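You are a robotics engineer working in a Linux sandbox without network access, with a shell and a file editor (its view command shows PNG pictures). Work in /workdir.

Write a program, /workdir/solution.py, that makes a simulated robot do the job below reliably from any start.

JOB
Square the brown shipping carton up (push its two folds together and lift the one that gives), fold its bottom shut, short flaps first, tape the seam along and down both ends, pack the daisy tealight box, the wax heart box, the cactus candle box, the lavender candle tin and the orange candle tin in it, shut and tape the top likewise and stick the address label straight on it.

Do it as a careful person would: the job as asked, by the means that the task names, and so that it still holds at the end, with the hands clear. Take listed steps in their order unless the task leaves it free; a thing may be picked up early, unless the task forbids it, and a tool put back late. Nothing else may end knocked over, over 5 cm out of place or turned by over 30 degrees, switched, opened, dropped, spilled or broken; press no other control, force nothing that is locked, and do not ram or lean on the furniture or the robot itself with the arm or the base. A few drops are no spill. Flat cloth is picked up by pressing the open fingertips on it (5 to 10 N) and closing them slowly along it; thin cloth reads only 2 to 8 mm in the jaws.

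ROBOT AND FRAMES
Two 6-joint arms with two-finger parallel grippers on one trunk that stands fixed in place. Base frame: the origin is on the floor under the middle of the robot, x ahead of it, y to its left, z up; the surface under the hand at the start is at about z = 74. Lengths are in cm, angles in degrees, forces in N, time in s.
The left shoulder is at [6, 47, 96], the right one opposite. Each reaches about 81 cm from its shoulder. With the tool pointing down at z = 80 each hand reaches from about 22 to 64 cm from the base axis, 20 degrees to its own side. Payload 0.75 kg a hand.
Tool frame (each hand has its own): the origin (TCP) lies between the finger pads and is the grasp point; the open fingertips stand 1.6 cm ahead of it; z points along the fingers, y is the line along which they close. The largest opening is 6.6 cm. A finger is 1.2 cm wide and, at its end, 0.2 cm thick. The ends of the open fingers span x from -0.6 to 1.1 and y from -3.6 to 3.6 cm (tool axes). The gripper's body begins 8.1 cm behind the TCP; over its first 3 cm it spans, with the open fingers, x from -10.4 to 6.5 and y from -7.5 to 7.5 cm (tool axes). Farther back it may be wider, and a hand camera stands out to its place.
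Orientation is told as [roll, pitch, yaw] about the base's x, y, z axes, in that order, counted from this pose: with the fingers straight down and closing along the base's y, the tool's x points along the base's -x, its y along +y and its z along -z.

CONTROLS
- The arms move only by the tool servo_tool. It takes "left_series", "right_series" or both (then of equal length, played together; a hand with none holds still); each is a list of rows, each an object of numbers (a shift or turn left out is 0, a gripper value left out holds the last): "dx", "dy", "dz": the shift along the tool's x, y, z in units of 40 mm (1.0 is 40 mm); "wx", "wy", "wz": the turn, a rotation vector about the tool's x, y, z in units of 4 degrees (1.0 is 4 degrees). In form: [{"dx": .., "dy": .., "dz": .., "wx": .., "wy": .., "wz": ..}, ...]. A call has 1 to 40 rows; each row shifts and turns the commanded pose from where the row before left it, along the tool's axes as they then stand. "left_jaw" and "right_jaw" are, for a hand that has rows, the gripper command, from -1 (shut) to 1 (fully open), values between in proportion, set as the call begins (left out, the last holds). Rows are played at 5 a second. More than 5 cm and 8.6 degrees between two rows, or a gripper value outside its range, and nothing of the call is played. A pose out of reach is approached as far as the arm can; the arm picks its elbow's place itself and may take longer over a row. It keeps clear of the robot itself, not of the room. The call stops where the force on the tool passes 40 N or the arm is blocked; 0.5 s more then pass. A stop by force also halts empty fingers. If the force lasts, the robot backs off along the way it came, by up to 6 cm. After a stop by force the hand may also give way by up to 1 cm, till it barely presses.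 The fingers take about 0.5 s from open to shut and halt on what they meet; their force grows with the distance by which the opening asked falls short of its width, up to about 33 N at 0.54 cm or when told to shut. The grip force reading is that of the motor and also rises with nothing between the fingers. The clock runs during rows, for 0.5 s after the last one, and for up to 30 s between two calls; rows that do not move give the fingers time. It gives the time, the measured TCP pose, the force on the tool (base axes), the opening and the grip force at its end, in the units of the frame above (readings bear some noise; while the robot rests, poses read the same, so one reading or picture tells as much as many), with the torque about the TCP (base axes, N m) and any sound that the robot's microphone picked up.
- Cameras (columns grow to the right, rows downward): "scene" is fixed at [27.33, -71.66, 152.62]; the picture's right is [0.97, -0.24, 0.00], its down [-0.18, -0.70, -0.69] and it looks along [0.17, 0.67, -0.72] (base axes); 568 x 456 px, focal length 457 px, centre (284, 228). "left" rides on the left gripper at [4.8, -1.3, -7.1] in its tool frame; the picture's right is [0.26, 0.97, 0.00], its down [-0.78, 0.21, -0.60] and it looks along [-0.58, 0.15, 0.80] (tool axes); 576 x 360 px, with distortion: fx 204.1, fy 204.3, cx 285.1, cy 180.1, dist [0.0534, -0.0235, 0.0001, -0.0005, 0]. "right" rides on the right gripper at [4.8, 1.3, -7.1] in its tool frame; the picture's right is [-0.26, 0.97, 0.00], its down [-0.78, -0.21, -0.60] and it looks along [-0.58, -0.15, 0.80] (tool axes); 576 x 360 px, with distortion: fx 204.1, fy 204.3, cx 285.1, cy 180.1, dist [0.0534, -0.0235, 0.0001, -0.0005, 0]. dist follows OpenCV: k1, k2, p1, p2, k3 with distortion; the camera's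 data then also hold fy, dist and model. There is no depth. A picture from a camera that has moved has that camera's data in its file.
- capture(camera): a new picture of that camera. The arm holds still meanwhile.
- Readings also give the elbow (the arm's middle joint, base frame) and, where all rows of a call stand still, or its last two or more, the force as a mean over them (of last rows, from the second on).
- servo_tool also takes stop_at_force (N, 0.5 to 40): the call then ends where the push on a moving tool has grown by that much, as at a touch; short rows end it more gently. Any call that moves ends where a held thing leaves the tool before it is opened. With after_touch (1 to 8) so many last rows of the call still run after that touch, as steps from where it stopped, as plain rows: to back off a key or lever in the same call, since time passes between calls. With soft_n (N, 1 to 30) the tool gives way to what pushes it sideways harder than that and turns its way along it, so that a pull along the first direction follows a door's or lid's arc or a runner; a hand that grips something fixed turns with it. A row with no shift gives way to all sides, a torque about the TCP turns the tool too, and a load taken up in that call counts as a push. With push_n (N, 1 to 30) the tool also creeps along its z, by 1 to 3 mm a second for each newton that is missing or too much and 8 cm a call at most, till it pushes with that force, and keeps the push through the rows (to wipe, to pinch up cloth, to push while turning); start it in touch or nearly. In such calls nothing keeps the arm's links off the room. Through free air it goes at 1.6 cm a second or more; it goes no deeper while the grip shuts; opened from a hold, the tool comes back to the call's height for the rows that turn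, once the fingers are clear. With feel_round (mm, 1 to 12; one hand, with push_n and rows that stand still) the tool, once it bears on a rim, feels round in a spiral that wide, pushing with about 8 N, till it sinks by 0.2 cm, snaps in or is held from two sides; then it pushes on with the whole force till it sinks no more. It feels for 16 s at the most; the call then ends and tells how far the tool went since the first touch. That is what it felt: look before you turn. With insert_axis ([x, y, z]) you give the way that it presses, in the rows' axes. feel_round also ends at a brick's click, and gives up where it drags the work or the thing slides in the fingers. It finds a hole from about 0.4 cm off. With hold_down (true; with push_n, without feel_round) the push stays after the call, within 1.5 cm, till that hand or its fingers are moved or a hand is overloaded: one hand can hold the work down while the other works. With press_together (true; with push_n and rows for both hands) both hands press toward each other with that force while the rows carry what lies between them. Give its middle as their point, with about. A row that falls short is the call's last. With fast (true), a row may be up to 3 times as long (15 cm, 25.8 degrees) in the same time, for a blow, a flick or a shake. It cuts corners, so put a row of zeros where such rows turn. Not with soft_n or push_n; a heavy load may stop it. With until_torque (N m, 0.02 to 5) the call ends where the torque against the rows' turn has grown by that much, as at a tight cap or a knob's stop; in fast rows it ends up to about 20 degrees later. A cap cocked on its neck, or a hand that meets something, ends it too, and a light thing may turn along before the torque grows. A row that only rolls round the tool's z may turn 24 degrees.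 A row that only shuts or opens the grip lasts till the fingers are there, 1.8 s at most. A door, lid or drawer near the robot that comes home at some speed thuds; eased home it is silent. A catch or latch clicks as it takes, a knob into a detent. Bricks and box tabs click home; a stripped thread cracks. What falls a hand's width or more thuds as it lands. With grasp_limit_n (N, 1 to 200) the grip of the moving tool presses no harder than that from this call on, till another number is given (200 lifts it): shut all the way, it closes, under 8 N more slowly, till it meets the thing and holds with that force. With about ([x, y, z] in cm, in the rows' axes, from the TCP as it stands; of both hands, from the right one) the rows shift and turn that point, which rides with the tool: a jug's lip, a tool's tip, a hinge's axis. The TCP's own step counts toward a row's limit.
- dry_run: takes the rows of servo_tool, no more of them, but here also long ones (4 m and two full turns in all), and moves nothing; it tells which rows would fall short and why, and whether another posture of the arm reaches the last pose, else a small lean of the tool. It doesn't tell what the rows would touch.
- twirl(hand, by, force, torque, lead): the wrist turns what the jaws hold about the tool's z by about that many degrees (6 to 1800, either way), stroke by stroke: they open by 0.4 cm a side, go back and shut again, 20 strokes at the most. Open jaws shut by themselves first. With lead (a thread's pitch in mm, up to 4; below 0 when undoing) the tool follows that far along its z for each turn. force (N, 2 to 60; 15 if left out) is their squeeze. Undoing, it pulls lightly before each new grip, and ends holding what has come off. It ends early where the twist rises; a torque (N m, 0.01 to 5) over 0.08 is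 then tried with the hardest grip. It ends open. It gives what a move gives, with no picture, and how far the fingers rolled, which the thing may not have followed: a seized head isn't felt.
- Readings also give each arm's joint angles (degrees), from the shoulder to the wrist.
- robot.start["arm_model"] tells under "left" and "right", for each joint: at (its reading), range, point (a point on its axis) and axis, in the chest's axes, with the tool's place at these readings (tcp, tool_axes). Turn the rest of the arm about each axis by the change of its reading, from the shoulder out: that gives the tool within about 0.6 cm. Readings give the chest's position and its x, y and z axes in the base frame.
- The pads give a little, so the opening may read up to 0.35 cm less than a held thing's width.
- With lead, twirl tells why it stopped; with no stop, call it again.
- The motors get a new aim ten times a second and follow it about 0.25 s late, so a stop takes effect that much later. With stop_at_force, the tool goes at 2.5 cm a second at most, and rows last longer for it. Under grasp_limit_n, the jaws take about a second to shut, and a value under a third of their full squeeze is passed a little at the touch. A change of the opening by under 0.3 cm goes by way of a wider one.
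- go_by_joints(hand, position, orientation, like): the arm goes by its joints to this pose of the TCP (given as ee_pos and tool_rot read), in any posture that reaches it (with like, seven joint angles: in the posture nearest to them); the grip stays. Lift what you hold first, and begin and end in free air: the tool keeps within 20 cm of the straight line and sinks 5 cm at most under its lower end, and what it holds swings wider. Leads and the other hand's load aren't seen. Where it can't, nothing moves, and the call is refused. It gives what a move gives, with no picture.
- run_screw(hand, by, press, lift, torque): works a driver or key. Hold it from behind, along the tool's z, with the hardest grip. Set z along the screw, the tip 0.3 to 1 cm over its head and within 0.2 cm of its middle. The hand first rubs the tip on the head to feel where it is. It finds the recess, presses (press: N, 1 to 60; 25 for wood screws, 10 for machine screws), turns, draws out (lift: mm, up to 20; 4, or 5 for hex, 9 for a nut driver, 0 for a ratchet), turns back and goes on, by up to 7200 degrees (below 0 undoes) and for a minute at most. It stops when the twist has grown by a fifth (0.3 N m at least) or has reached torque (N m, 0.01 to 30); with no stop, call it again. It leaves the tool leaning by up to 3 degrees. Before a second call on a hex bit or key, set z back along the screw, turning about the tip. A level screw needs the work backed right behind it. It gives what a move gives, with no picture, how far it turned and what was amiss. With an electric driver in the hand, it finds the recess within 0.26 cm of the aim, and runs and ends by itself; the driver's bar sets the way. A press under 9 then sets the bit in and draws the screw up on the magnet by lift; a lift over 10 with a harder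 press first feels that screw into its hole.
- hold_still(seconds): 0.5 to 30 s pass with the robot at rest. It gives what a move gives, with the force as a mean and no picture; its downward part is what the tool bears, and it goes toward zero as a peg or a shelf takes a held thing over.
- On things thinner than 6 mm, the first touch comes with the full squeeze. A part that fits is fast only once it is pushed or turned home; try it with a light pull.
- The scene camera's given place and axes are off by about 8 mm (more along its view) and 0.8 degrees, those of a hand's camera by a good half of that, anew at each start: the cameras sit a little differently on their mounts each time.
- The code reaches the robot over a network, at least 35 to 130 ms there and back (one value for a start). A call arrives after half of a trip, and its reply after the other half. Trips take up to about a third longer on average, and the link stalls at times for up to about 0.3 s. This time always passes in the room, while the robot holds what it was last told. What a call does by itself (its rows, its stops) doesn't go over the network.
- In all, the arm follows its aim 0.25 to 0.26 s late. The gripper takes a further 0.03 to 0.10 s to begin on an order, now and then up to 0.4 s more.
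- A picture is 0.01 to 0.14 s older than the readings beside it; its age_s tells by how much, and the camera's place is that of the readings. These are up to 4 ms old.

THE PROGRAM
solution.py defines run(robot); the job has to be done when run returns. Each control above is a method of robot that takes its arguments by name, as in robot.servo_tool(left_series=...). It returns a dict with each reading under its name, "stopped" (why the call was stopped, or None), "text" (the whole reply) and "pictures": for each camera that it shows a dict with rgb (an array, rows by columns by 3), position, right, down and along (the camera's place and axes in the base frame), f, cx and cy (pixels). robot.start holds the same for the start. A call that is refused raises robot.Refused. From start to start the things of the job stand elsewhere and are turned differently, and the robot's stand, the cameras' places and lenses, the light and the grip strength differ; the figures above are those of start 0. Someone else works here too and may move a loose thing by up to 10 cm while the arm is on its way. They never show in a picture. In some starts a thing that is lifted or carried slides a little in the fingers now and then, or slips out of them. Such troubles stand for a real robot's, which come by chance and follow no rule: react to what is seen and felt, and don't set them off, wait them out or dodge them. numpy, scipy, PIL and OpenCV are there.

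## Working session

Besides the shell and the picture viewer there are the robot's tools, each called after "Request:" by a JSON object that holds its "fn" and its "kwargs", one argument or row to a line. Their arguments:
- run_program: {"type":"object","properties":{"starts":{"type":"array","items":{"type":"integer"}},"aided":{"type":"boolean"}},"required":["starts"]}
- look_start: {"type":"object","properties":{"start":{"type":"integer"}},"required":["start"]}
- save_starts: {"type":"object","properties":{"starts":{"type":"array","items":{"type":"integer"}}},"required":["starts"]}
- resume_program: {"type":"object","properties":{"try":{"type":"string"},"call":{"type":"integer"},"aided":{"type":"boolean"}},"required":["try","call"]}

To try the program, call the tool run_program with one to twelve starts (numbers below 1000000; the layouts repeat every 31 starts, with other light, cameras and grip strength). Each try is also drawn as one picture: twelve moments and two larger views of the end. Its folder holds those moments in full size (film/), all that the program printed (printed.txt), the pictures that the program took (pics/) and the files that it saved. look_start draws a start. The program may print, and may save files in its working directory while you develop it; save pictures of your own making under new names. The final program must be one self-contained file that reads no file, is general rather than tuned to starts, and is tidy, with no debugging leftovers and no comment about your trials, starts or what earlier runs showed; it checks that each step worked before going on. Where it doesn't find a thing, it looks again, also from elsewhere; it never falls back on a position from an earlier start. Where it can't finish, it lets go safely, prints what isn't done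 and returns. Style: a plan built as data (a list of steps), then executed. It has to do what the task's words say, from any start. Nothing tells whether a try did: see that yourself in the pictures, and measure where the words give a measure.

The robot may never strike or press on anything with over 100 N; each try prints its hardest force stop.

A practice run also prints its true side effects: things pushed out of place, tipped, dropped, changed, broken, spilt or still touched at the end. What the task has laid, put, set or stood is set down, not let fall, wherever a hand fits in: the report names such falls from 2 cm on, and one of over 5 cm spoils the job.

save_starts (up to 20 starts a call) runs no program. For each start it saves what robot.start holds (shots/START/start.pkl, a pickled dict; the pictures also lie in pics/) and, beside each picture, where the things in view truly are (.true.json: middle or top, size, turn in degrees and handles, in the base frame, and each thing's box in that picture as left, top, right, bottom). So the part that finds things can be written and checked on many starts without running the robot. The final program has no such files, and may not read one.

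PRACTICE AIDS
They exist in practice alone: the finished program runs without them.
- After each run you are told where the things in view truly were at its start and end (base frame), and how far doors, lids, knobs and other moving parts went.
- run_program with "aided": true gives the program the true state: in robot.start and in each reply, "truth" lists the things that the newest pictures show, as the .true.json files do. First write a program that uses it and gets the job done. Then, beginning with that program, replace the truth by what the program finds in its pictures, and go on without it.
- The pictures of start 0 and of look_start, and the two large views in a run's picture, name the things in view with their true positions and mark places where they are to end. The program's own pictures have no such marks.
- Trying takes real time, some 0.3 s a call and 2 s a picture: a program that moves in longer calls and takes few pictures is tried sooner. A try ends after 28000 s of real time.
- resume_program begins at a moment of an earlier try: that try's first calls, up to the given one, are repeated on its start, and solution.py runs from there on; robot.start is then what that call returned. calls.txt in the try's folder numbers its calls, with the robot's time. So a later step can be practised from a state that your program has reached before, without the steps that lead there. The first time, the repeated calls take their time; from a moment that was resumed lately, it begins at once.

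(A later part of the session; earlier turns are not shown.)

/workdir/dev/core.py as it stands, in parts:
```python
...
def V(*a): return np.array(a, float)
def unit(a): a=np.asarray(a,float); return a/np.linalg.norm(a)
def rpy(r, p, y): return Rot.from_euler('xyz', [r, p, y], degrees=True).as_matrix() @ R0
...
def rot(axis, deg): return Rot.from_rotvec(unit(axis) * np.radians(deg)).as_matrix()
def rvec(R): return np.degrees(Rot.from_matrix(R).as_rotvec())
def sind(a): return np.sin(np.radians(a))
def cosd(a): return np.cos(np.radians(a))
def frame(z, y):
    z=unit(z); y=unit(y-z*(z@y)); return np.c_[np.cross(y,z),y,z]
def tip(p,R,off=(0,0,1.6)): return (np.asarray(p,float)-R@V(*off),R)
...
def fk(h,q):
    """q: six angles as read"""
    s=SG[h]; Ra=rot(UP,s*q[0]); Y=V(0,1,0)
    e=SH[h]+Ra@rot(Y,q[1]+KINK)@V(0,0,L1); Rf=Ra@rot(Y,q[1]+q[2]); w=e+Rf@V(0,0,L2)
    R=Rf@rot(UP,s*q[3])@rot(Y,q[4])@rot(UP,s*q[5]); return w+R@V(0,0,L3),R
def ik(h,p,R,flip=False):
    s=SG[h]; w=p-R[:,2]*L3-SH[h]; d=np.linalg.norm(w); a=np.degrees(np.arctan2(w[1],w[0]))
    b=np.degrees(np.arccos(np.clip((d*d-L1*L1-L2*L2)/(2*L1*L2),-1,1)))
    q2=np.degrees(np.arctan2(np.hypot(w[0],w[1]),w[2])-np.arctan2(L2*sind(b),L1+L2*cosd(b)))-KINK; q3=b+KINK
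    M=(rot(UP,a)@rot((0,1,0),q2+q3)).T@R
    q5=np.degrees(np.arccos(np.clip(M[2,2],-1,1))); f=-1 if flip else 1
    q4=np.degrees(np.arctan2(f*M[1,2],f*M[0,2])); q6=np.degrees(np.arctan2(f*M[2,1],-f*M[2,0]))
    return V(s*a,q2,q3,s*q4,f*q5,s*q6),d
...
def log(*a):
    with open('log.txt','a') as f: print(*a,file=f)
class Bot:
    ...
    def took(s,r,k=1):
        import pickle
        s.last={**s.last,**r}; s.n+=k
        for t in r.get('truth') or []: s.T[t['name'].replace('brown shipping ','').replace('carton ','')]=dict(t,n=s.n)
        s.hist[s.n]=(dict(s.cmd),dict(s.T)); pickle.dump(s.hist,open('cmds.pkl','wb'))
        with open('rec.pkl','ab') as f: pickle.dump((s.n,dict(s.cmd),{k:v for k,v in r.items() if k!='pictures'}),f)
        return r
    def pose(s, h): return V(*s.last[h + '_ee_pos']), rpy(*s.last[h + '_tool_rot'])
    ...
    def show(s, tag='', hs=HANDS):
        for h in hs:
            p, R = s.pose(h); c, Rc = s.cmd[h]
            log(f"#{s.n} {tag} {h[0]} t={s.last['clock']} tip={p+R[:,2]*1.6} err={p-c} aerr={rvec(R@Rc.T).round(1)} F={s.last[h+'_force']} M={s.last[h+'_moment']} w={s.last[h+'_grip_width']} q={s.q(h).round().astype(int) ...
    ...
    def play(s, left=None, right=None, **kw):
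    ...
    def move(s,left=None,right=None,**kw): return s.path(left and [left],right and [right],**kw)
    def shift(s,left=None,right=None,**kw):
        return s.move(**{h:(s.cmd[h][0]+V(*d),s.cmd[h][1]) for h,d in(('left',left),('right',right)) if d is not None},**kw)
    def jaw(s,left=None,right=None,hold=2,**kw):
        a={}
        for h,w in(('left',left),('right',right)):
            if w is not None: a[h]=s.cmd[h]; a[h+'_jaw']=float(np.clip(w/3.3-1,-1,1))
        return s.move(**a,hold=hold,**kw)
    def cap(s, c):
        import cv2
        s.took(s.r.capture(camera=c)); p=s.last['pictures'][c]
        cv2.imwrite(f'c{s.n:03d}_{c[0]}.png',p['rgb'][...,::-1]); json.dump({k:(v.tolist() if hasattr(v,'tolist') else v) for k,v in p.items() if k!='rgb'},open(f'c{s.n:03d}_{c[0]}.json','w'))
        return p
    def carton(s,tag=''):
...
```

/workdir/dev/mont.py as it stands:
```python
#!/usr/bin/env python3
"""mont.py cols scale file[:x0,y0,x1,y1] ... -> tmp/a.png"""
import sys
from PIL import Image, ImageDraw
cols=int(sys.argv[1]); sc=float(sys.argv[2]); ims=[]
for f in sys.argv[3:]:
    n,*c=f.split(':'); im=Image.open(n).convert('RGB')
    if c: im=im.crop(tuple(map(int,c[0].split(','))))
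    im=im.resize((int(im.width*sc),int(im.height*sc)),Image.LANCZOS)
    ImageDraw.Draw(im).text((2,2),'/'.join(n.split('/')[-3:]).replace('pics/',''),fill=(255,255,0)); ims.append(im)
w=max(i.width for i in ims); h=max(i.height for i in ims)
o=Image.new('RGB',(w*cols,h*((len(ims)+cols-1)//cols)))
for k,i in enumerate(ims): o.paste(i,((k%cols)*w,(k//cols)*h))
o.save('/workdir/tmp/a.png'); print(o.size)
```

```bash
cd /workdir; cd $(dev/last); cat log.txt ; /workdir/dev/mont.py 3 1 $(ls c*.png | tail -n +2)
```

```text
#4 at r t=7.0 tip=[ 43.87 -55.83  75.09] err=[0.24 0.47 0.29] aerr=[ 1.2 -0.6  0.2] F=[-1.3, 0.3, 3.7] M=[0.22, -0.04, 0.1] w=6.59 q=[ -24   24  130   79   20 -116]
#5 at r t=7.8 tip=[ 43.63 -56.18  74.93] err=[0.24 0.6  0.02] aerr=[ 1.1 -0.4  0.3] F=[-2.1, 1.3, 1.5] M=[-0.23, 0.05, -0.15] w=6.59 q=[ -24   24  130   78   20 -116]
#6 grip r t=9.4 tip=[ 43.53 -56.14  74.87] err=[ 0.15  0.64 -0.03] aerr=[ 1.1 -0.1  0.4] F=[-2.4, 1.9, 4.9] M=[-0.09, 0.01, 0.01] w=2.31 q=[ -24   24  130   78   20 -116]
#7  gun(n=7) c=[ 47.6 -54.4  76.9] h=[ 39.3 -59.1  76.9] yaw=19.0 tilt=0 z=[74.0, 79.8] inhand h=[ 3.38 -1.44 -2.56] c=[-4.84  0.4   1.92] fw=28.3
#8 lift r t=11.8 tip=[ 42.66 -55.99  81.14] err=[-0.67  0.76 -1.74] aerr=[2.  2.1 0.4] F=[0.7, 0.4, -10.2] M=[-0.3, 0.04, -0.14] w=2.17 q=[-25  12 130  47  27 -83]
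#8  gun(n=8) c=[ 47.9 -54.7  81.5] h=[ 39.7 -58.3  84.4] yaw=13.0 tilt=18 z=[73.7, 89.4] inhand h=[ 1.68 -1.11 -2.94] c=[-4.98 -0.4   3.67] fw=28.1
#9  gun(n=9) c=[ 47.9 -54.7  81.5] h=[ 39.7 -58.3  84.4] yaw=13.0 tilt=18 z=[73.7, 89.4] inhand h=[ 1.68 -1.11 -2.94] c=[-4.98 -0.4   3.67] fw=28.1
  TEXT 11 ["right hand out of reach, approached as far as the arm can: row 27 (row 27: the arm can't take that pose from this posture; short by 0.8 cm and 5.0 degrees)"]
#11 up r t=20.2 tip=[ 45.07 -38.18 101.16] err=[-0.44 -6.66 -2.08] aerr=[-29.8   0.6  31.8] F=[8.1, -0.7, -2.6] M=[0.33, 0.23, 0.22] w=2.16 q=[ 13 -21 140  94   0  30]
#12  gun(n=12) c=[ 47.2 -44.6  97.9] h=[ 41.  -40.  103.5] yaw=-34.0 tilt=97 z=[82.3, 113.6] inhand h=[-0.78  0.45 -3.35] c=[-6.98  1.74  3.79] fw=28.2
#14 hold l t=25.0 tip=[41.2  -3.62 75.24] err=[ 0.33 -0.06  1.43] aerr=[-0.5 -0.2  0.4] F=[-6.2, 9.0, 11.9] M=[0.19, 0.53, -0.29] w=6.6 q=[ 50  51  72  30  35 -56]
#16 dn r t=27.2 tip=[ 45.87 -41.04  97.15] err=[ 0.35 -9.52 -0.12] aerr=[-29.8  -0.3  31.4] F=[-0.2, 1.2, 1.3] M=[0.12, 0.38, -0.08] w=2.16 q=[  5 -14 144 150  14 -30]
#16  gun(n=16) c=[ 47.5 -47.1  93.2] h=[ 41.4 -42.6  99. ] yaw=-34.0 tilt=97 z=[77.5, 109.0] inhand h=[-0.79 -0.15 -3.42] c=[-7.07  0.8   3.71] fw=27.5
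#17 dn r t=28.2 tip=[ 46.05 -41.45  96.27] err=[ 0.53 -9.93  0.  ] aerr=[-29.6  -0.3  31.3] F=[-0.3, 1.5, 1.9] M=[0.11, 0.5, -0.11] w=2.16 q=[  4 -12 145 151  16 -31]
#17  gun(n=17) c=[ 47.7 -47.5  92.4] h=[ 41.6 -43.   98.1] yaw=-34.0 tilt=97 z=[76.6, 108.2] inhand h=[-0.79 -0.16 -3.39] c=[-7.01  0.88  3.69] fw=27.8
#18 dn r t=29.2 tip=[ 46.22 -41.93  95.45] err=[  0.7  -10.42   0.18] aerr=[-29.6  -0.2  31.4] F=[0.3, 1.4, 1.8] M=[0.15, 0.48, -0.1] w=2.16 q=[  2 -11 145 151  18 -32]
#18  gun(n=18) c=[ 47.8 -48.   91.5] h=[ 41.7 -43.5  97.3] yaw=-34.0 tilt=97 z=[75.7, 107.3] inhand h=[-0.8  -0.18 -3.46] c=[-7.07  0.8   3.66] fw=28.0
#19 dn r t=30.2 tip=[ 46.4  -42.33  94.66] err=[  0.88 -10.82   0.39] aerr=[-29.6  -0.3  31.5] F=[0.3, 0.9, 2.6] M=[0.1, 0.48, -0.07] w=2.16 q=[  1  -9 146 151  20 -33]
#19  gun(n=19) c=[ 48.  -48.5  90.7] h=[ 41.9 -43.9  96.5] yaw=-34.0 tilt=97 z=[75.0, 106.5] inhand h=[-0.79 -0.18 -3.44] c=[-7.16  0.85  3.66] fw=28.1
#20 dn r t=31.2 tip=[ 46.54 -42.84  93.71] err=[  1.02 -11.33   0.44] aerr=[-29.6  -0.3  31.4] F=[0.0, 1.1, 2.8] M=[0.1, 0.48, -0.08] w=2.16 q=[  0  -7 146 151  23 -34]
#20  gun(n=20) c=[ 48.1 -49.   89.8] h=[ 42.  -44.5  95.5] yaw=-34.0 tilt=97 z=[74.0, 105.6] inhand h=[-0.9  -0.19 -3.47] c=[-7.13  0.85  3.6 ] fw=28.3
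#21 roll r t=32.6 tip=[ 45.58 -41.77  92.93] err=[  0.27 -12.24  -0.35] aerr=[-30.8  -0.7  31.7] F=[2.7, -0.9, 3.4] M=[-0.21, 0.18, -0.05] w=2.16 q=[  3  -7 148 160  25 -43]
#21  gun(n=21) c=[ 47.3 -47.8  89. ] h=[ 41.1 -43.3  94.6] yaw=-34.0 tilt=96 z=[73.4, 104.7] inhand h=[-0.84 -0.29 -3.35] c=[-7.04  0.69  3.77] fw=27.7
#22 roll r t=34.2 tip=[ 44.61 -40.32  92.45] err=[ -0.5  -12.79  -0.85] aerr=[-31.8  -1.7  32. ] F=[1.9, -0.3, 5.5] M=[-0.44, -0.13, 0.01] w=2.17 q=[  7  -7 151 170  28 -51]
#22  gun(n=22) c=[ 46.4 -46.3  88.8] h=[ 40.  -41.7  94. ] yaw=-34.0 tilt=96 z=[73.4, 104.1] inhand h=[-0.71 -0.47 -3.39] c=[-6.89  0.76  3.65] fw=27.9
#23 roll r t=35.7 tip=[ 43.67 -39.13  91.79] err=[ -1.24 -13.61  -1.52] aerr=[-32.3  -2.4  32.7] F=[1.2, -0.4, 8.1] M=[-0.43, -0.22, -0.09] w=2.18 q=[ 10  -6 153 175  31 -55]
#23  gun(n=23) c=[ 45.6 -45.2  88.4] h=[ 39.  -40.4  93.2] yaw=-35.0 tilt=95 z=[73.4, 103.4] inhand h=[-0.61 -0.65 -3.36] c=[-6.88  0.96  3.55] fw=27.5
  TEXT 24 ['right hand out of reach, approached as far as the arm can: row 1 (row 1: joint 4 at its end (1 is at the shoulder); short by 0.7 cm and 1.0 degrees)']
#24 roll r t=36.5 tip=[ 43.65 -39.11  91.76] err=[ -1.05 -15.58  -1.55] aerr=[-32.3  -2.4  32.7] F=[2.2, -0.6, 7.1] M=[-0.46, -0.36, -0.05] w=2.18 q=[ 10  -6 153 175  31 -55]
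#24  gun(n=24) c=[ 45.6 -45.2  88.4] h=[ 38.9 -40.4  93.2] yaw=-35.0 tilt=95 z=[73.4, 103.3] inhand h=[-0.62 -0.66 -3.44] c=[-6.88  1.01  3.55] fw=28.0
  TEXT 25 ['right hand out of reach, approached as far as the arm can: row 2 (row 2: joint 4 at its end (1 is at the shoulder); short by 0.6 cm and 0.0 degrees)']
#25 roll r t=37.5 tip=[ 43.25 -38.81  91.47] err=[ -1.03 -19.28  -1.85] aerr=[-32.1  -2.8  33.4] F=[2.4, 1.4, 3.2] M=[-0.45, -0.74, -0.01] w=2.23 q=[ 11  -6 154 175  32 -55]
#25  gun(n=25) c=[ 45.3 -44.9  88.2] h=[ 38.6 -40.1  92.9] yaw=-35.0 tilt=94 z=[73.4, 103.0] inhand h=[-0.55 -0.63 -3.36] c=[-6.86  1.11  3.51] fw=28.2
#27  t=37.5 carton [42.0, -12.0, 74.2] yaw -85.0 tilt 0  pe gun [45.3, -44.9, 88.2] yaw -34.0 tilt 94 [[38.5, -40.1, 92.9]] | lW [41.7, -8.5, 74.8] 2.0 | rW [44.0, -32.4, 74.5] 2.0 | bW [43.6, -28.9, 75.2] 178.0 | lB 0 fB 0 bB 0 lT 0 fT 0
  TEXT 28 ['right hand out of reach, approached as far as the arm can: row 3 (row 3: joint 4 at its end (1 is at the shoulder); short by 0.7 cm and 1.0 degrees)']
#28 rise r t=39.0 tip=[ 42.83 -38.39  91.22] err=[ -1.33 -19.85  -4.06] aerr=[-31.7  -1.6  34.1] F=[6.5, 1.4, -5.6] M=[-0.35, -0.74, 0.03] w=2.27 q=[ 12  -6 154 175  30 -55]
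#28  gun(n=28) c=[ 44.9 -44.5  88.1] h=[ 38.1 -39.6  92.7] yaw=-35.0 tilt=93 z=[73.4, 102.8] inhand h=[-0.5  -0.79 -3.41] c=[-6.8   1.31  3.47] fw=27.9
  TEXT 29 ['right hand out of reach, approached as far as the arm can: row 3 (row 3: joint 4 at its end (1 is at the shoulder); short by 0.6 cm and 1.0 degrees)']
#29 rise r t=40.2 tip=[ 42.47 -38.08  91.43] err=[ -1.56 -20.55  -5.84] aerr=[-31.1  -1.   34.4] F=[8.7, -1.2, -7.2] M=[-0.26, -0.51, 0.19] w=2.27 q=[ 12  -8 154 175  28 -54]
#29  gun(n=29) c=[ 44.5 -44.1  88.2] h=[ 37.8 -39.3  93. ] yaw=-35.0 tilt=93 z=[73.4, 103.0] inhand h=[-0.47 -0.75 -3.4 ] c=[-6.76  1.24  3.48] fw=28.1
  TEXT 30 ['right hand out of reach, approached as far as the arm can: row 3 (row 3: joint 4 at its end (1 is at the shoulder); short by 0.6 cm and 1.0 degrees)']
#30 rise r t=41.5 tip=[ 41.95 -37.69  91.75] err=[ -1.97 -21.17  -7.51] aerr=[-29.8  -0.8  34.8] F=[9.5, 2.5, -7.7] M=[0.02, -0.33, -0.02] w=2.27 q=[ 13  -9 154 175  27 -52]
#30  gun(n=30) c=[ 44.  -43.7  88.4] h=[ 37.3 -39.   93.3] yaw=-34.0 tilt=93 z=[73.4, 103.4] inhand h=[-0.53 -0.77 -3.39] c=[-6.8   1.3   3.49] fw=27.7
#33  t=41.5 carton [42.0, -12.0, 74.2] yaw -85.0 tilt 0  pe gun [44.0, -43.6, 88.4] yaw -34.0 tilt 93 [[37.3, -39.0, 93.3]] | lW [41.7, -8.5, 74.8] 2.0 | bW [43.6, -28.9, 75.2] 178.0 | lB 0 fB 0 bB 0 lT 0 fT 0 bT 0
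['carton', 'daisy tealight box', 'inside', 'wax heart box', 'cactus candle box', 'lavender candle tin', 'orange candle tin', 'address label', 'left bottom flap', 'front bottom flap', 'left wall', 'back bottom flap', 'left top flap', 'label feeder', 'front top flap', 'back wall', 'red tape gun', 'back top flap', 'tissue paper box', 'right bottom flap', 'right wall', 'right top flap']
(1728, 1368)
```

View /workdir/tmp/a.png

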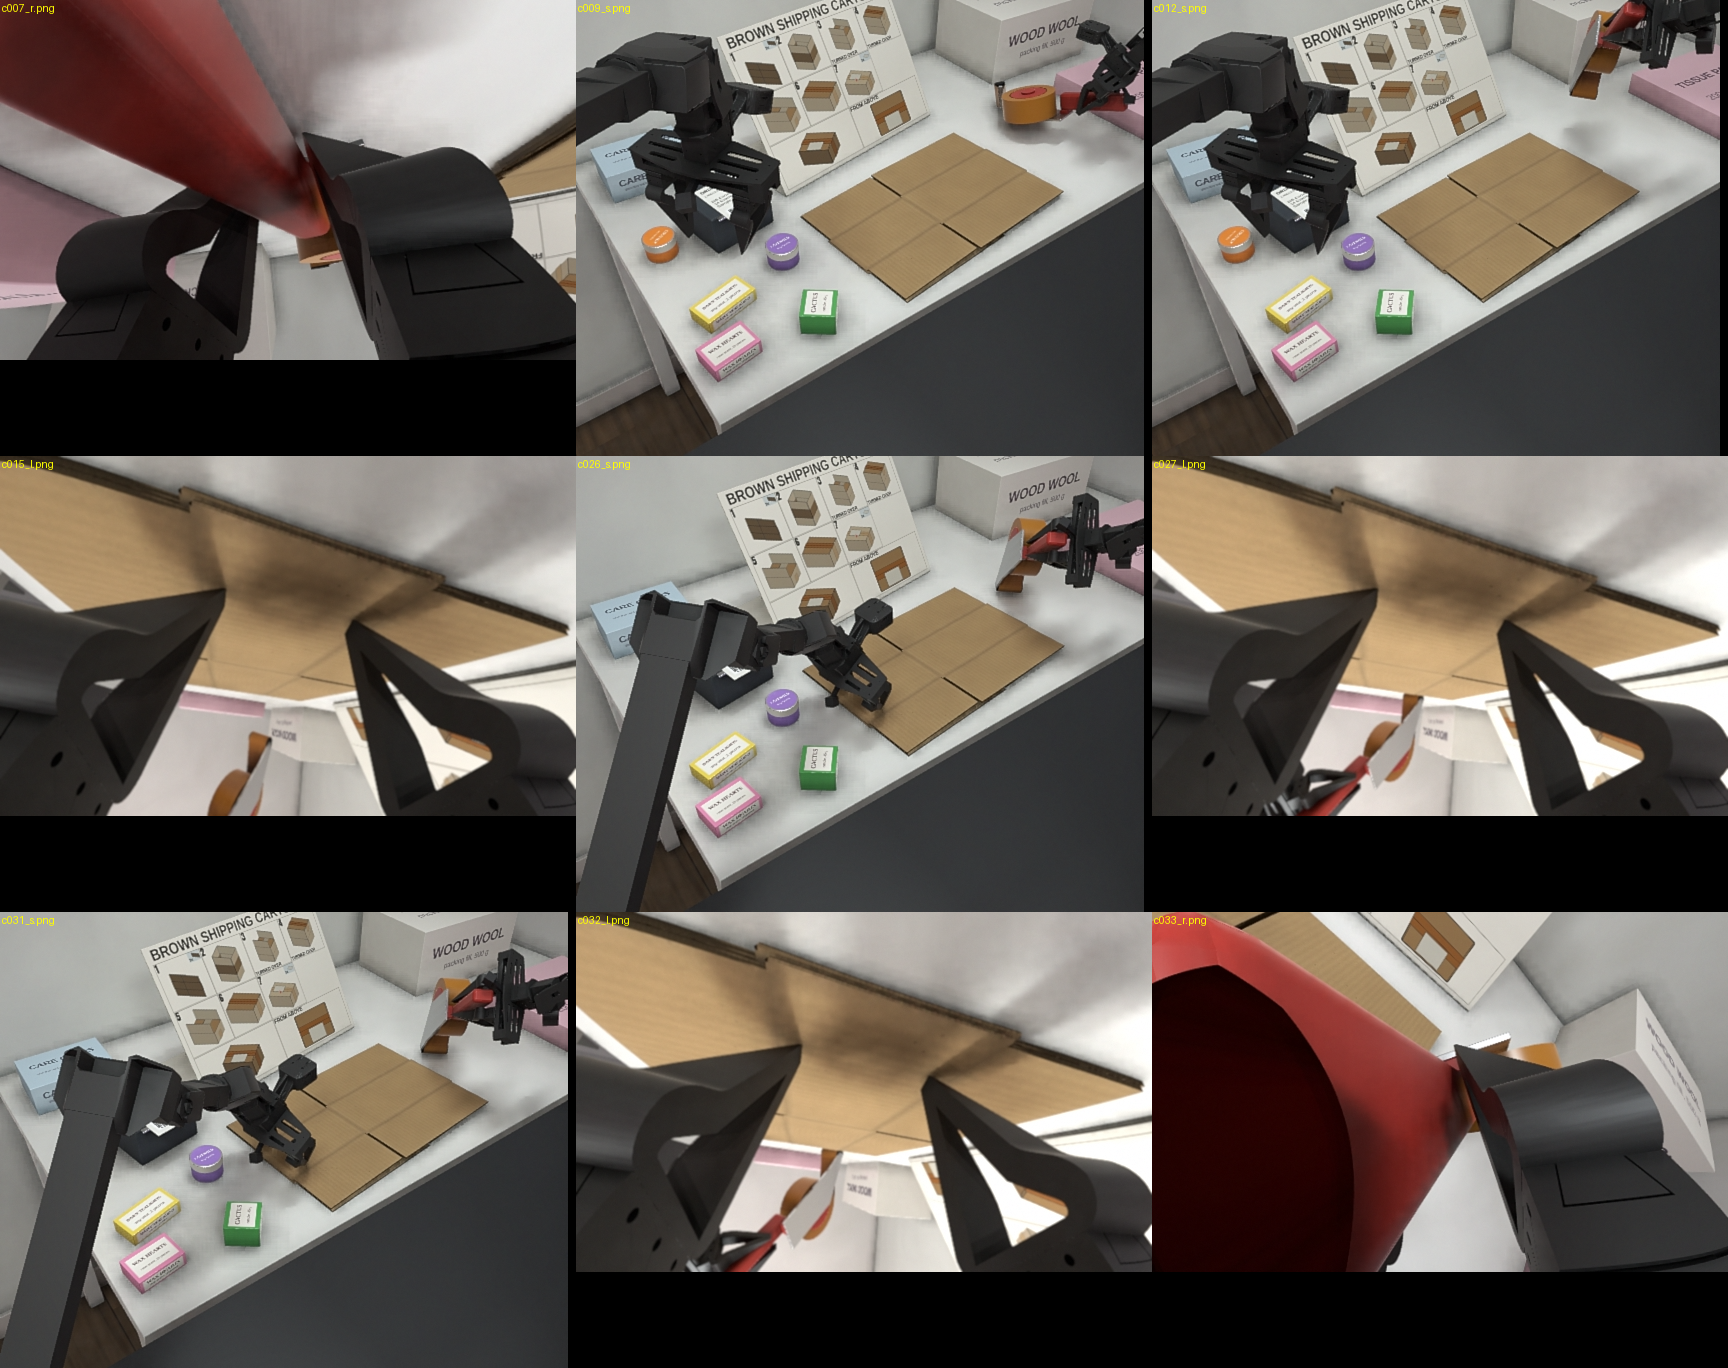

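```bash
cd /workdir; cat >> dev/core.py <<'E'
    def jpath(s,h,goals,dq=7.):
        q0=ik(h,*s.cmd[h])[0]; out=[]
        for g in goals:
            q1,d=ik(h,*g)
            if d>60 or abs(q1[3])>170 or abs(q1[5])>170 or q1[4]>124 or q1[4]<10: log('BAD goal',h,q1,d)
            n=int(np.ceil(np.abs(q1-q0).max()/1.))+1
            out+=[fk(h,q0+(q1-q0)*k/n) for k in range(1,n+1)]; q0=q1
        return out
    def go(s,left=None,right=None,v=3.5,w=7.5,**kw):
        P={}
        for h,g in(('left',left),('right',right)):
            if g is None: continue
            fine=s.jpath(h,g if isinstance(g,list) else [g]); cur=s.cmd[h]; o=[]
            for a,nx in zip(fine,fine[1:]):
                if np.linalg.norm(nx[0]-cur[0])>v or np.linalg.norm(rvec(cur[1].T@nx[1]))>w: o.append(a); cur=a
            P[h]=o+[fine[-1]]
        n=max(map(len,P.values()))
        return s.play(**{h:x+[x[-1]]*(n-len(x)) for h,x in P.items()},**kw)
    def gunpose(s):
        from scipy.optimize import least_squares
        t=s.T['red tape gun']; c=V(*t['centre']); h=V(*t['handles'][0]); R=s.pose('right')[1]
        X=unit(c-h-R[:,1]*((c-h)@R[:,1])); G0=np.c_[X,np.cross(R[:,1],X),R[:,1]]
        f=lambda x:Rot.from_rotvec(x).as_matrix()@G0
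        x=least_squares(lambda x:np.r_[(f(x)@V(9.33,0,1.78)-(c-h))/.05,(np.degrees(np.arccos(-f(x)[2,1]))-t['tilt'])/.4,x*5],np.zeros(3)).x
        return h,f(x)
    def roller(s,tag=''):
        h,G=s.gunpose(); p,R=s.pose('right'); r=h+G@ROL
        log(f"#{s.n} {tag} roller {r} axis {G[:,1]} X {G[:,0]} inhand {R.T@(r-p)} h {R.T@(h-p)} F={s.last['right_force']} M={s.last['right_moment']} w={s.last['right_grip_width']}")
ROL=V(23.55,0,-3.35)
E
cat > dev/e2.py <<'E'
def run(robot):
    b=Bot(robot); t=b.T['carton']; u=-V(cosd(t['yaw']),sind(t['yaw']),0); v=np.cross(u,UP); c=V(*t['centre'][:2],74)
    b.move(right=(V(40,-55,98),rpy(0,0,0)),left=(V(30,25,100),rpy(0,0,-60))); b.cap('right'); g=b.T['red tape gun']
    X=V(cosd(g['yaw']),sind(g['yaw']),0); G=np.c_[X,-UP,np.cross(X,-UP)]; H=V(*g['handles'][0])
    beta=20; Rg=frame(V(sind(beta),cosd(beta),0),V(0,0,1)); pg=V(3.5,0.,0)
    p,R=H+G@pg,G@Rg
    b.go(right=(p+8*UP,R)); b.move(right=(p-.4*UP,R),v=2)
    b.jaw(right=0); b.roller('grip')
    for k in range(4):
        b.shift(right=UP*5+X*1.,v=1); b.roller('lift')
    def grasp():
        h,G=b.gunpose(); p,R=b.pose('right'); return G.T@(p-h),G.T@R
    pg,Rg=grasp()
    def at(r,th):
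        X=-u*cosd(th)-UP*sind(th); G=np.c_[X,v,np.cross(X,v)]; return r+G@(pg-ROL),G@Rg
    r0=c-u*20+UP*2.5; TH=80
    b.go(right=at(r0+UP*8,TH),v=2,w=5); b.show('up',['right']); b.cap('scene'); b.roller(); pg,Rg=grasp(); log(r0)
    RL=lambda a: frame(-UP*cosd(a)-u*sind(a), v)
    b.go(left=tip(c+8*u+UP*8,RL(30))); b.move(left=tip(c+8*u-UP*.2,RL(30)),v=2)
    b.move(right=at(r0+UP*2,TH),v=2); b.roller('dn')
    for z in (1,0,-.5,-1):
        b.move(right=at(r0+UP*z,TH),v=.5); b.roller('dn')
    b.show()
    for s in (1,2,3,4,6,8,12):
        b.move(right=at(r0+UP*z+u*s,TH),v=.5); b.roller(f'roll {s}')
    b.cap('scene'); b.cap('left'); b.carton(); b.show()
    for s in (2,4,6):
        b.move(right=at(r0+UP*(z+s)+u*(12+s/2),TH),v=.5); b.roller('rise')
    b.cap('scene'); b.cap('left'); b.carton()
E
cat dev/core.py dev/e2.py > solution.py
```

```text
(no output)
```

Request:
{"fn": "run_program", "kwargs": {
  "starts": [11],
  "aided": true
}}

```text
start 11: the program ran to its end; ended at 51 s after 33 calls; force stops 0; side effects: parcel left is still touched; parcel gun is still touched; picture: runs/009_start11/film.png
truly, at the start (base frame, cm): brown shipping carton middle [41.7, -11.5, 74.2], turned -84.0 degrees; daisy tealight box middle [42.2, 21.9, 75.2], turned -75.0 degrees; brown shipping carton inside top [37.3, -11.9, 82.8], turned -84.0 degrees; wax heart box middle [33.7, 25.1, 75.3], turned -82.0 degrees; cactus candle box middle [31.8, 11.5, 76.0], turned -38.0 degrees; lavender candle tin middle [46.2, 9.4, 75.9], turned -85.0 degrees; orange candle tin middle [59.5, 24.9, 75.9], turned 122.0 degrees; address label middle [57.1, 12.1, 81.5], turned -80.0 degrees; brown shipping carton left bottom flap middle [32.4, -8.9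, 74.9], turned to 0.0 degrees (shut 90.0, open 0.0); brown shipping carton front bottom flap middle [32.4, -12.4, 74.2], turned to 0.0 degrees (shut 90.0, open 0.0); brown shipping carton left wall middle [41.4, -8.0, 74.9], turned to 2.0 degrees (shut 90.0, open 0.0); brown shipping carton back bottom flap middle [34.0, -29.3, 75.2], turned to 0.0 degrees (shut 90.0, open 0.0); brown shipping carton left top flap middle [50.3, -7.1, 74.9], turned to 0.0 degrees (shut 90.0, open 0.0); label feeder middle [59.7, 12.6, 77.7], turned -80.0 degrees; brown shipping carton front top flap middle [51.1, -10.6, 74.2], turned to 0.0 degrees (shut 90.0, open 0.0); brown shipping carton back wall middle [43.4, -28.4, 75.2], turned to 178.0 degrees (shut 90.0, open 0.0)
truly, at the end (base frame, cm): brown shipping carton middle [42.0, -12.0, 74.2], turned -85.0 degrees; daisy tealight box middle [42.2, 21.9, 75.2], turned -75.0 degrees; brown shipping carton inside top [37.5, -12.4, 82.8], turned -85.0 degrees; wax heart box middle [33.7, 25.1, 75.3], turned -82.0 degrees; cactus candle box middle [31.8, 11.5, 76.0], turned -38.0 degrees; lavender candle tin middle [46.2, 9.4, 75.9], turned -85.0 degrees; orange candle tin middle [59.5, 24.9, 75.9], turned 122.0 degrees; address label middle [57.1, 12.1, 81.5], turned -80.0 degrees; brown shipping carton left wall middle [41.6, -8.5, 74.8], turned to 2.0 degrees (shut 90.0, open 0.0); red tape gun middle [41.7, -19.3, 95.5], turned -101.0 degrees; brown shipping carton left bottom flap middle [32.7, -9.4, 74.8], turned to 0.0 degrees (shut 90.0, open 0.0); brown shipping carton left top flap middle [50.6, -7.7, 74.9], turned to 0.0 degrees (shut 90.0, open 0.0); brown shipping carton front bottom flap middle [32.6, -12.9, 74.2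], turned to 0.1 degrees (shut 90.0, open 0.0); brown shipping carton front top flap middle [51.3, -11.1, 74.2], turned to 0.0 degrees (shut 90.0, open 0.0); label feeder middle [59.7, 12.6, 77.7], turned -80.0 degrees; brown shipping carton back wall middle [43.6, -28.9, 75.2], turned to 178.0 degrees (shut 90.0, open 0.0)
truly, parts that move: brown shipping carton left bottom flap turns from 90 (shut) to 0 (open) degrees: 0 at the start, 0 to 0 on the way, 0 at the end; brown shipping carton front bottom flap turns from 90 (shut) to 0 (open) degrees: 0 at the start, 0 to 0.1 on the way, 0.1 at the end; brown shipping carton left wall turns from 90 (shut) to 0 (open) degrees: 2 at the start, 2 to 2 on the way, 2 at the end; brown shipping carton back bottom flap turns from 90 (shut) to 0 (open) degrees: 0 at the start, 0 to 0 on the way, 0 at the end; brown shipping carton left top flap turns from 90 (shut) to 0 (open) degrees: 0 at the start, 0 to 0 on the way, 0 at the end; brown shipping carton front top flap turns from 90 (shut) to 0 (open) degrees: 0 at the start, 0 to 0 on the way, 0 at the end; brown shipping carton back wall turns from 90 (shut) to 0 (open) degrees: 178 at the start, 178 to 178 on the way, 178 at the end; brown shipping carton back top flap turns from 90 (shut) to 0 (open) degrees: 0 at the start, 0 to 0 on the way, 0 at the end
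```

```bash
cd /workdir; cd $(dev/last); cat log.txt ; /workdir/dev/mont.py 3 1 $(ls c*.png | tail -n +2)
```

```text
#5 grip roller [ 62.85 -55.99  76.9 ] axis [-0.  0. -1.] X [ 0.97  0.24 -0.  ] inhand [-17.98  -6.16   6.5 ] h [ 3.77 -1.11 -1.69] F=[-2.6, 1.5, 6.0] M=[0.01, -0.17, 0.05] w=2.22
#6 lift roller [ 62.75 -56.07  76.84] axis [-0.16  0.02 -0.99] X [ 0.97  0.21 -0.15] inhand [-17.43  -6.66   8.55] h [ 3.16 -0.88 -1.89] F=[0.2, -0.4, -11.5] M=[-0.27, 0.03, -0.11] w=2.18
#7 lift roller [ 63.31 -55.35  78.26] axis [-0.32 -0.02 -0.95] X [ 0.92  0.22 -0.32] inhand [-16.15  -6.24  11.62] h [ 2.34 -0.77 -2.31] F=[0.1, 0.0, -12.0] M=[-0.27, 0.16, -0.06] w=2.17
#8 lift roller [ 64.42 -55.02  83.2 ] axis [-0.33  0.01 -0.95] X [ 0.92  0.22 -0.32] inhand [-16.31  -6.03  11.6 ] h [ 2.25 -0.57 -2.24] F=[1.7, -1.0, -11.7] M=[-0.24, 0.15, -0.05] w=2.17
#9 lift roller [ 65.5  -54.49  88.2 ] axis [-0.33  0.   -0.95] X [ 0.92  0.23 -0.32] inhand [-16.48  -5.66  11.56] h [ 2.16 -0.47 -2.27] F=[0.8, -1.4, -10.6] M=[-0.24, 0.11, -0.04] w=2.17
#11 up r t=25.9 tip=[ 45.83 -31.85 103.34] err=[ 0.11 -0.08 -1.09] aerr=[ 0.6  1.8 -1.2] F=[7.1, 5.7, -4.0] M=[0.05, 0.14, -0.28] w=2.17 q=[  35  -12  122  -54   36 -126]
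#12  roller [ 44.08 -30.75  83.43] axis [0.99 0.16 0.03] X [ 0.06 -0.12 -0.99] inhand [-15.88  -6.02  12.2 ] h [ 1.67 -0.19 -2.76] F=[7.1, 5.7, -4.0] M=[0.05, 0.14, -0.28] w=2.17
[ 43.79 -31.39  76.5 ]
#15 dn roller [ 43.1  -31.    78.82] axis [ 0.99  0.11 -0.02] X [-0.   -0.14 -0.99] inhand [-16.48  -6.12  11.84] h [ 1.41 -0.2  -2.67] F=[0.7, -0.5, 0.9] M=[0.29, 0.01, 0.13] w=2.17
#16 dn roller [ 43.11 -31.21  77.72] axis [ 1.    0.08 -0.02] X [-0.   -0.15 -0.99] inhand [-16.53  -6.01  11.97] h [ 1.35 -0.19 -2.6 ] F=[-0.2, 0.6, 1.1] M=[0.02, 0.07, -0.24] w=2.17
#17 dn roller [ 43.11 -31.21  76.62] axis [ 1.    0.08 -0.02] X [-0.   -0.15 -0.99] inhand [-16.6   -6.03  11.98] h [ 1.31 -0.22 -2.55] F=[-0.4, 0.1, 0.5] M=[0.03, 0.07, -0.24] w=2.17
#18 dn roller [ 43.6  -30.95  76.51] axis [ 1.    0.03 -0.  ] X [ 0.   -0.14 -0.99] inhand [-16.43  -6.16  12.  ] h [ 1.35 -0.15 -2.63] F=[-0.3, 0.5, 5.7] M=[0.01, 0.12, -0.22] w=2.17
#19 dn roller [ 43.71 -31.17  76.42] axis [ 1.    0.03 -0.  ] X [ 0.   -0.16 -0.99] inhand [-16.72  -5.95  11.89] h [ 1.29 -0.22 -2.55] F=[-0.5, 0.2, 9.1] M=[0.01, 0.18, -0.24] w=2.17
#19  l t=35.9 tip=[41.35 -3.7  75.25] err=[ 0.47 -0.13  1.43] aerr=[-0.9 -0.4  0.5] F=[-5.6, 8.7, 12.6] M=[0.09, 0.5, -0.24] w=6.6 q=[ 50  51  72  30  34 -56]
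#19  r t=35.9 tip=[ 46.21 -31.72  96.77] err=[ 0.12 -0.05  1.35] aerr=[ 1.4 -1.5 -0.5] F=[-0.5, 0.2, 9.1] M=[0.01, 0.18, -0.24] w=2.17 q=[  37   -4  128  -71   35 -102]
#20 roll 1 roller [ 43.52 -30.38  76.42] axis [ 1.    0.06 -0.  ] X [ 0.01 -0.16 -0.99] inhand [-16.75  -6.21  11.81] h [ 1.23 -0.18 -2.55] F=[-3.3, -6.2, 7.9] M=[-0.02, -0.19, 0.3] w=2.17
#21 roll 2 roller [ 43.42 -29.38  76.42] axis [ 1.    0.06 -0.  ] X [ 0.01 -0.16 -0.99] inhand [-16.75  -6.25  11.78] h [ 1.23 -0.2  -2.56] F=[-3.5, -7.1, 8.7] M=[-0.1, -0.05, 0.27] w=2.17
#22 roll 3 roller [ 43.34 -28.5   76.42] axis [ 1.    0.09 -0.  ] X [ 0.01 -0.16 -0.99] inhand [-16.77  -6.26  11.78] h [ 1.21 -0.2  -2.57] F=[-3.9, -6.9, 7.7] M=[-0.13, -0.01, 0.26] w=2.17
#23 roll 4 roller [ 43.23 -27.62  76.42] axis [ 1.    0.06 -0.  ] X [ 0.01 -0.17 -0.99] inhand [-16.8   -6.03  11.87] h [ 1.21 -0.19 -2.52] F=[-3.9, -7.3, 8.1] M=[-0.08, -0.13, 0.24] w=2.17
#24 roll 6 roller [ 42.75 -25.65  76.42] axis [ 0.99  0.11 -0.02] X [ 0.   -0.17 -0.99] inhand [-17.04  -6.11  11.55] h [ 1.21 -0.24 -2.54] F=[-4.1, -7.0, 7.9] M=[-0.04, -0.1, 0.25] w=2.17
#25 roll 8 roller [ 42.55 -23.75  76.42] axis [ 0.99  0.11 -0.02] X [ 0.   -0.17 -0.99] inhand [-17.04  -6.14  11.58] h [ 1.21 -0.27 -2.51] F=[-3.0, -7.7, 7.7] M=[-0.09, -0.14, 0.22] w=2.17
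#26 roll 12 roller [ 42.13 -19.73  76.42] axis [ 1.    0.08 -0.02] X [-0.   -0.17 -0.99] inhand [-17.07  -6.07  11.6 ] h [ 1.19 -0.26 -2.5 ] F=[-4.5, -7.9, 7.5] M=[-0.05, 0.0, 0.21] w=2.17
#28  t=45.5 carton [41.9, -11.9, 74.2] yaw -84.0 tilt 0  pe gun [42.6, -22.4, 91.3] yaw -91.0 tilt 89 [[42.5, -19.1, 100.2]] | lW [41.6, -8.5, 74.8] 2.0 | bW [43.6, -28.9, 75.1] 178.0 | lB 0 fB 0 lT 0 fT 0 bT 0
#28  l t=45.5 tip=[41.37 -3.77 75.23] err=[ 0.49 -0.2   1.41] aerr=[-0.9 -0.5  0.5] F=[-4.5, 9.5, 13.6] M=[0.04, 0.44, -0.18] w=6.6 q=[ 50  51  72  30  34 -56]
#28  r t=45.5 tip=[ 45.06 -20.03  96.91] err=[ 0.22 -0.3   1.48] aerr=[ 0.7 -1.6  0.2] F=[-4.5, -7.9, 7.5] M=[-0.05, 0.0, 0.21] w=2.17 q=[  53    8  111  -65   49 -100]
#29 rise roller [ 40.9  -18.73  76.95] axis [ 1.    0.08 -0.05] X [-0.04 -0.17 -0.99] inhand [-17.09  -6.    11.58] h [ 1.22 -0.26 -2.47] F=[-4.4, -8.9, -4.5] M=[0.26, -0.09, 0.2] w=2.17
#30 rise roller [ 40.8  -17.63  78.75] axis [ 1.    0.08 -0.05] X [-0.04 -0.17 -0.99] inhand [-16.9   -6.18  11.61] h [ 1.31 -0.29 -2.51] F=[-2.9, -7.4, -6.0] M=[0.28, -0.13, 0.19] w=2.17
#31 rise roller [ 40.7  -16.63  80.65] axis [ 1.    0.08 -0.05] X [-0.04 -0.17 -0.99] inhand [-16.86  -6.22  11.6 ] h [ 1.32 -0.28 -2.54] F=[-3.7, -6.9, -7.1] M=[0.27, -0.12, 0.21] w=2.17
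#33  t=50.6 carton [42.0, -12.0, 74.2] yaw -85.0 tilt 0  pe gun [41.7, -19.3, 95.5] yaw -101.0 tilt 87 [[41.9, -16.0, 104.4]] | lW [41.6, -8.5, 74.8] 2.0 | bW [43.6, -28.9, 75.2] 178.0 | lB 0 fB 0 bB 0 lT 0 fT 0
(1728, 912)
```

View /workdir/tmp/a.png

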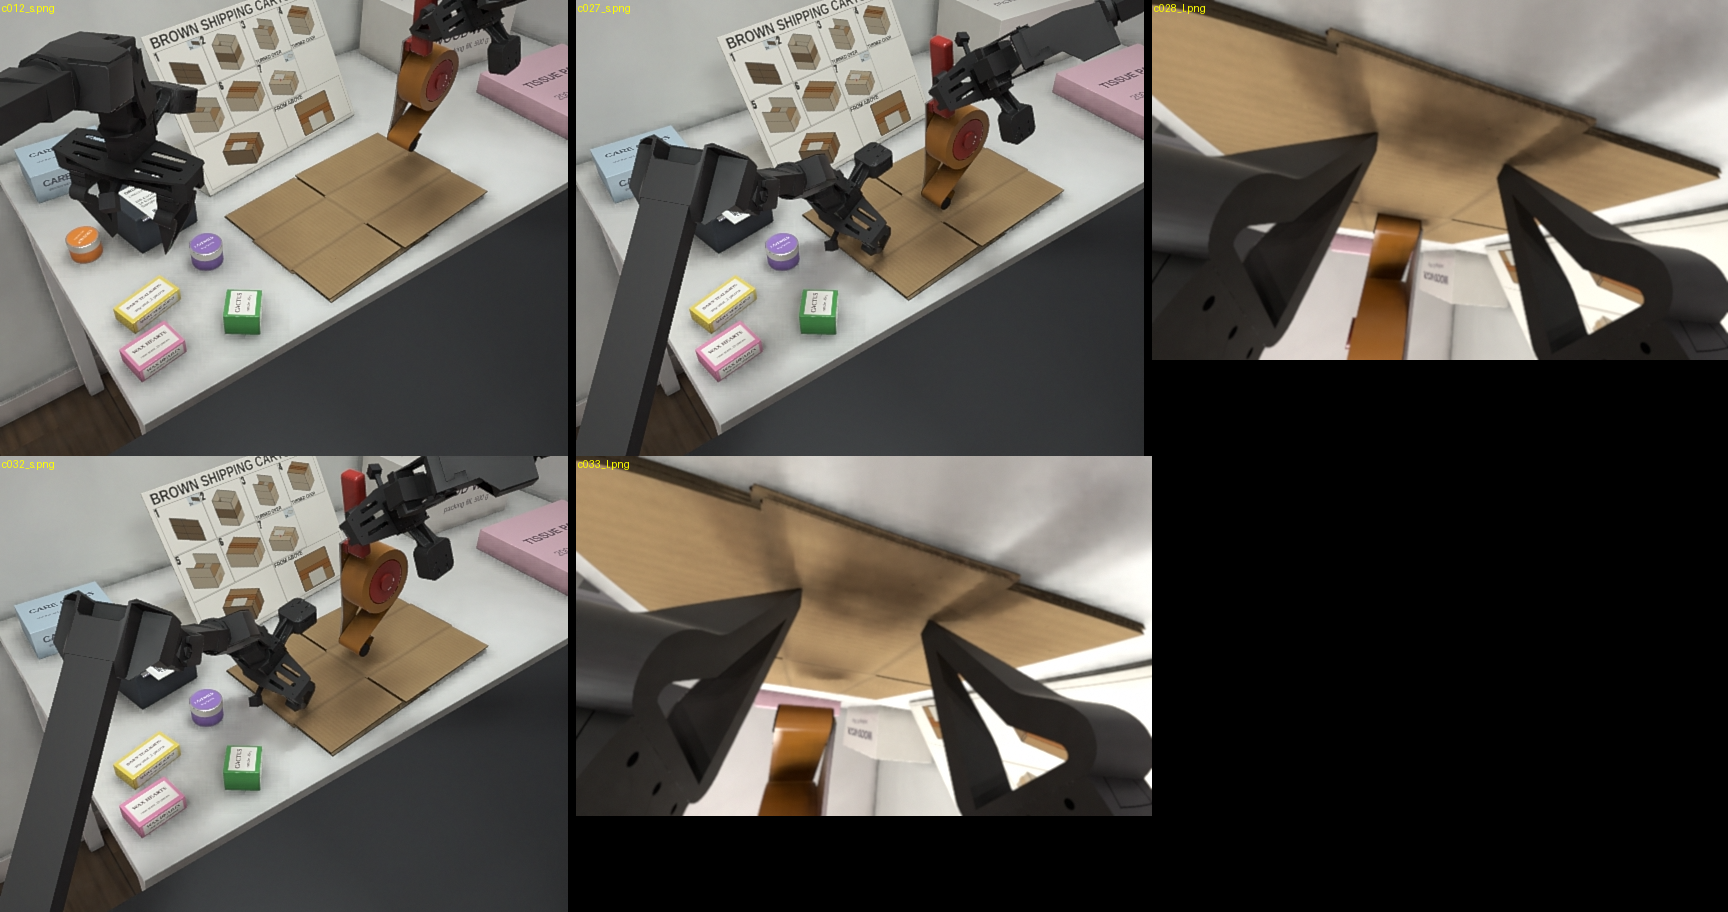

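```bash
cd /workdir; cat > dev/e3.py <<'E'
def cam_in_tool(h):
    sg = 1 if h == 'left' else -1
    r = V(0.2588*sg, 0.9659, 0); a = V(-0.58, 0.1554*sg, 0.80); a -= r*(a@r); a /= np.linalg.norm(a)
    return V(4.8, -1.3*sg, -7.1), np.c_[r, np.cross(a, r), a]
def look_pose(h, eye, target, side, up_deg=18):
    a = unit(target - eye); d = unit(side - a*(a@side))
    C = np.c_[np.cross(d, a), d, a] @ rot((1,0,0), -up_deg)
    c, Ct = cam_in_tool(h); R = C @ Ct.T
    return eye - R @ c, R
def run(robot):
    b=Bot(robot); t=b.T['carton']; u=-V(cosd(t['yaw']),sind(t['yaw']),0); v=np.cross(u,UP); c=V(*t['centre'][:2],74)-8.5*u
    rng=np.random.default_rng(1)
    park={'left':fk('left',V(0,0,80,0,90,0)),'right':fk('right',V(-10,0,80,0,90,0))}
    b.go(**park); b.cap('scene')
    for h in HANDS:
        P=[]
        while len(P)<36:
            eye=V(rng.uniform(28,55),rng.uniform(-50,22),rng.uniform(94,116))
            if not 24<np.linalg.norm(eye-c)<46: continue
            a=rng.uniform(-180,180)
            p,R=look_pose(h,eye,c+rng.normal(size=3)*2,V(cosd(a),sind(a),0),14); q,d=ik(h,p,R)
            if d<59 and 18<q[4]<118 and abs(q[3])<100 and abs(q[5])<160 and p[2]>89 and p[0]<52: P.append((q,(p,R)))
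        q=b.q(h)
        while P:
            k=np.argmin([np.abs(x[0]-q).max() for x in P]); q,g=P.pop(k)
            b.go(**{h:g},v=4.5,w=8.2); b.cap(h)
            if len(P)%6==0: b.took(robot.hold_still(seconds=1)); b.cap(h)
        b.go(**{h:park[h]})
E
cat dev/core.py dev/e3.py > solution.py
```

```text
(no output)
```

Request:
{"fn": "run_program", "kwargs": {
  "starts": [11,25,8,24],
  "aided": true
}}

```text
start 11: the simulator could not run this start; take another

start 25: the simulator could not run this start; take another

start 8: the simulator could not run this start; take another

start 24: the simulator could not run this start; take another
```

```bash
cd /workdir; ls runs; cat runs/01*/log.txt; cd $(dev/last); /workdir/dev/mont.py 6 .5 $(ls c*.png | awk 'NR%4==2' | head -18); ls -l --time-style=full-iso ../01*/c002*.png ../01*/printed.txt
```

```text
002_start1
004_start23
005_start23
006_start11
007_start11
008_start11
009_start11
(1728, 228)cat: 'runs/01*/log.txt': No such file or directory
ls: cannot access '../01*/c002*.png': No such file or directory
ls: cannot access '../01*/printed.txt': No such file or directory
```

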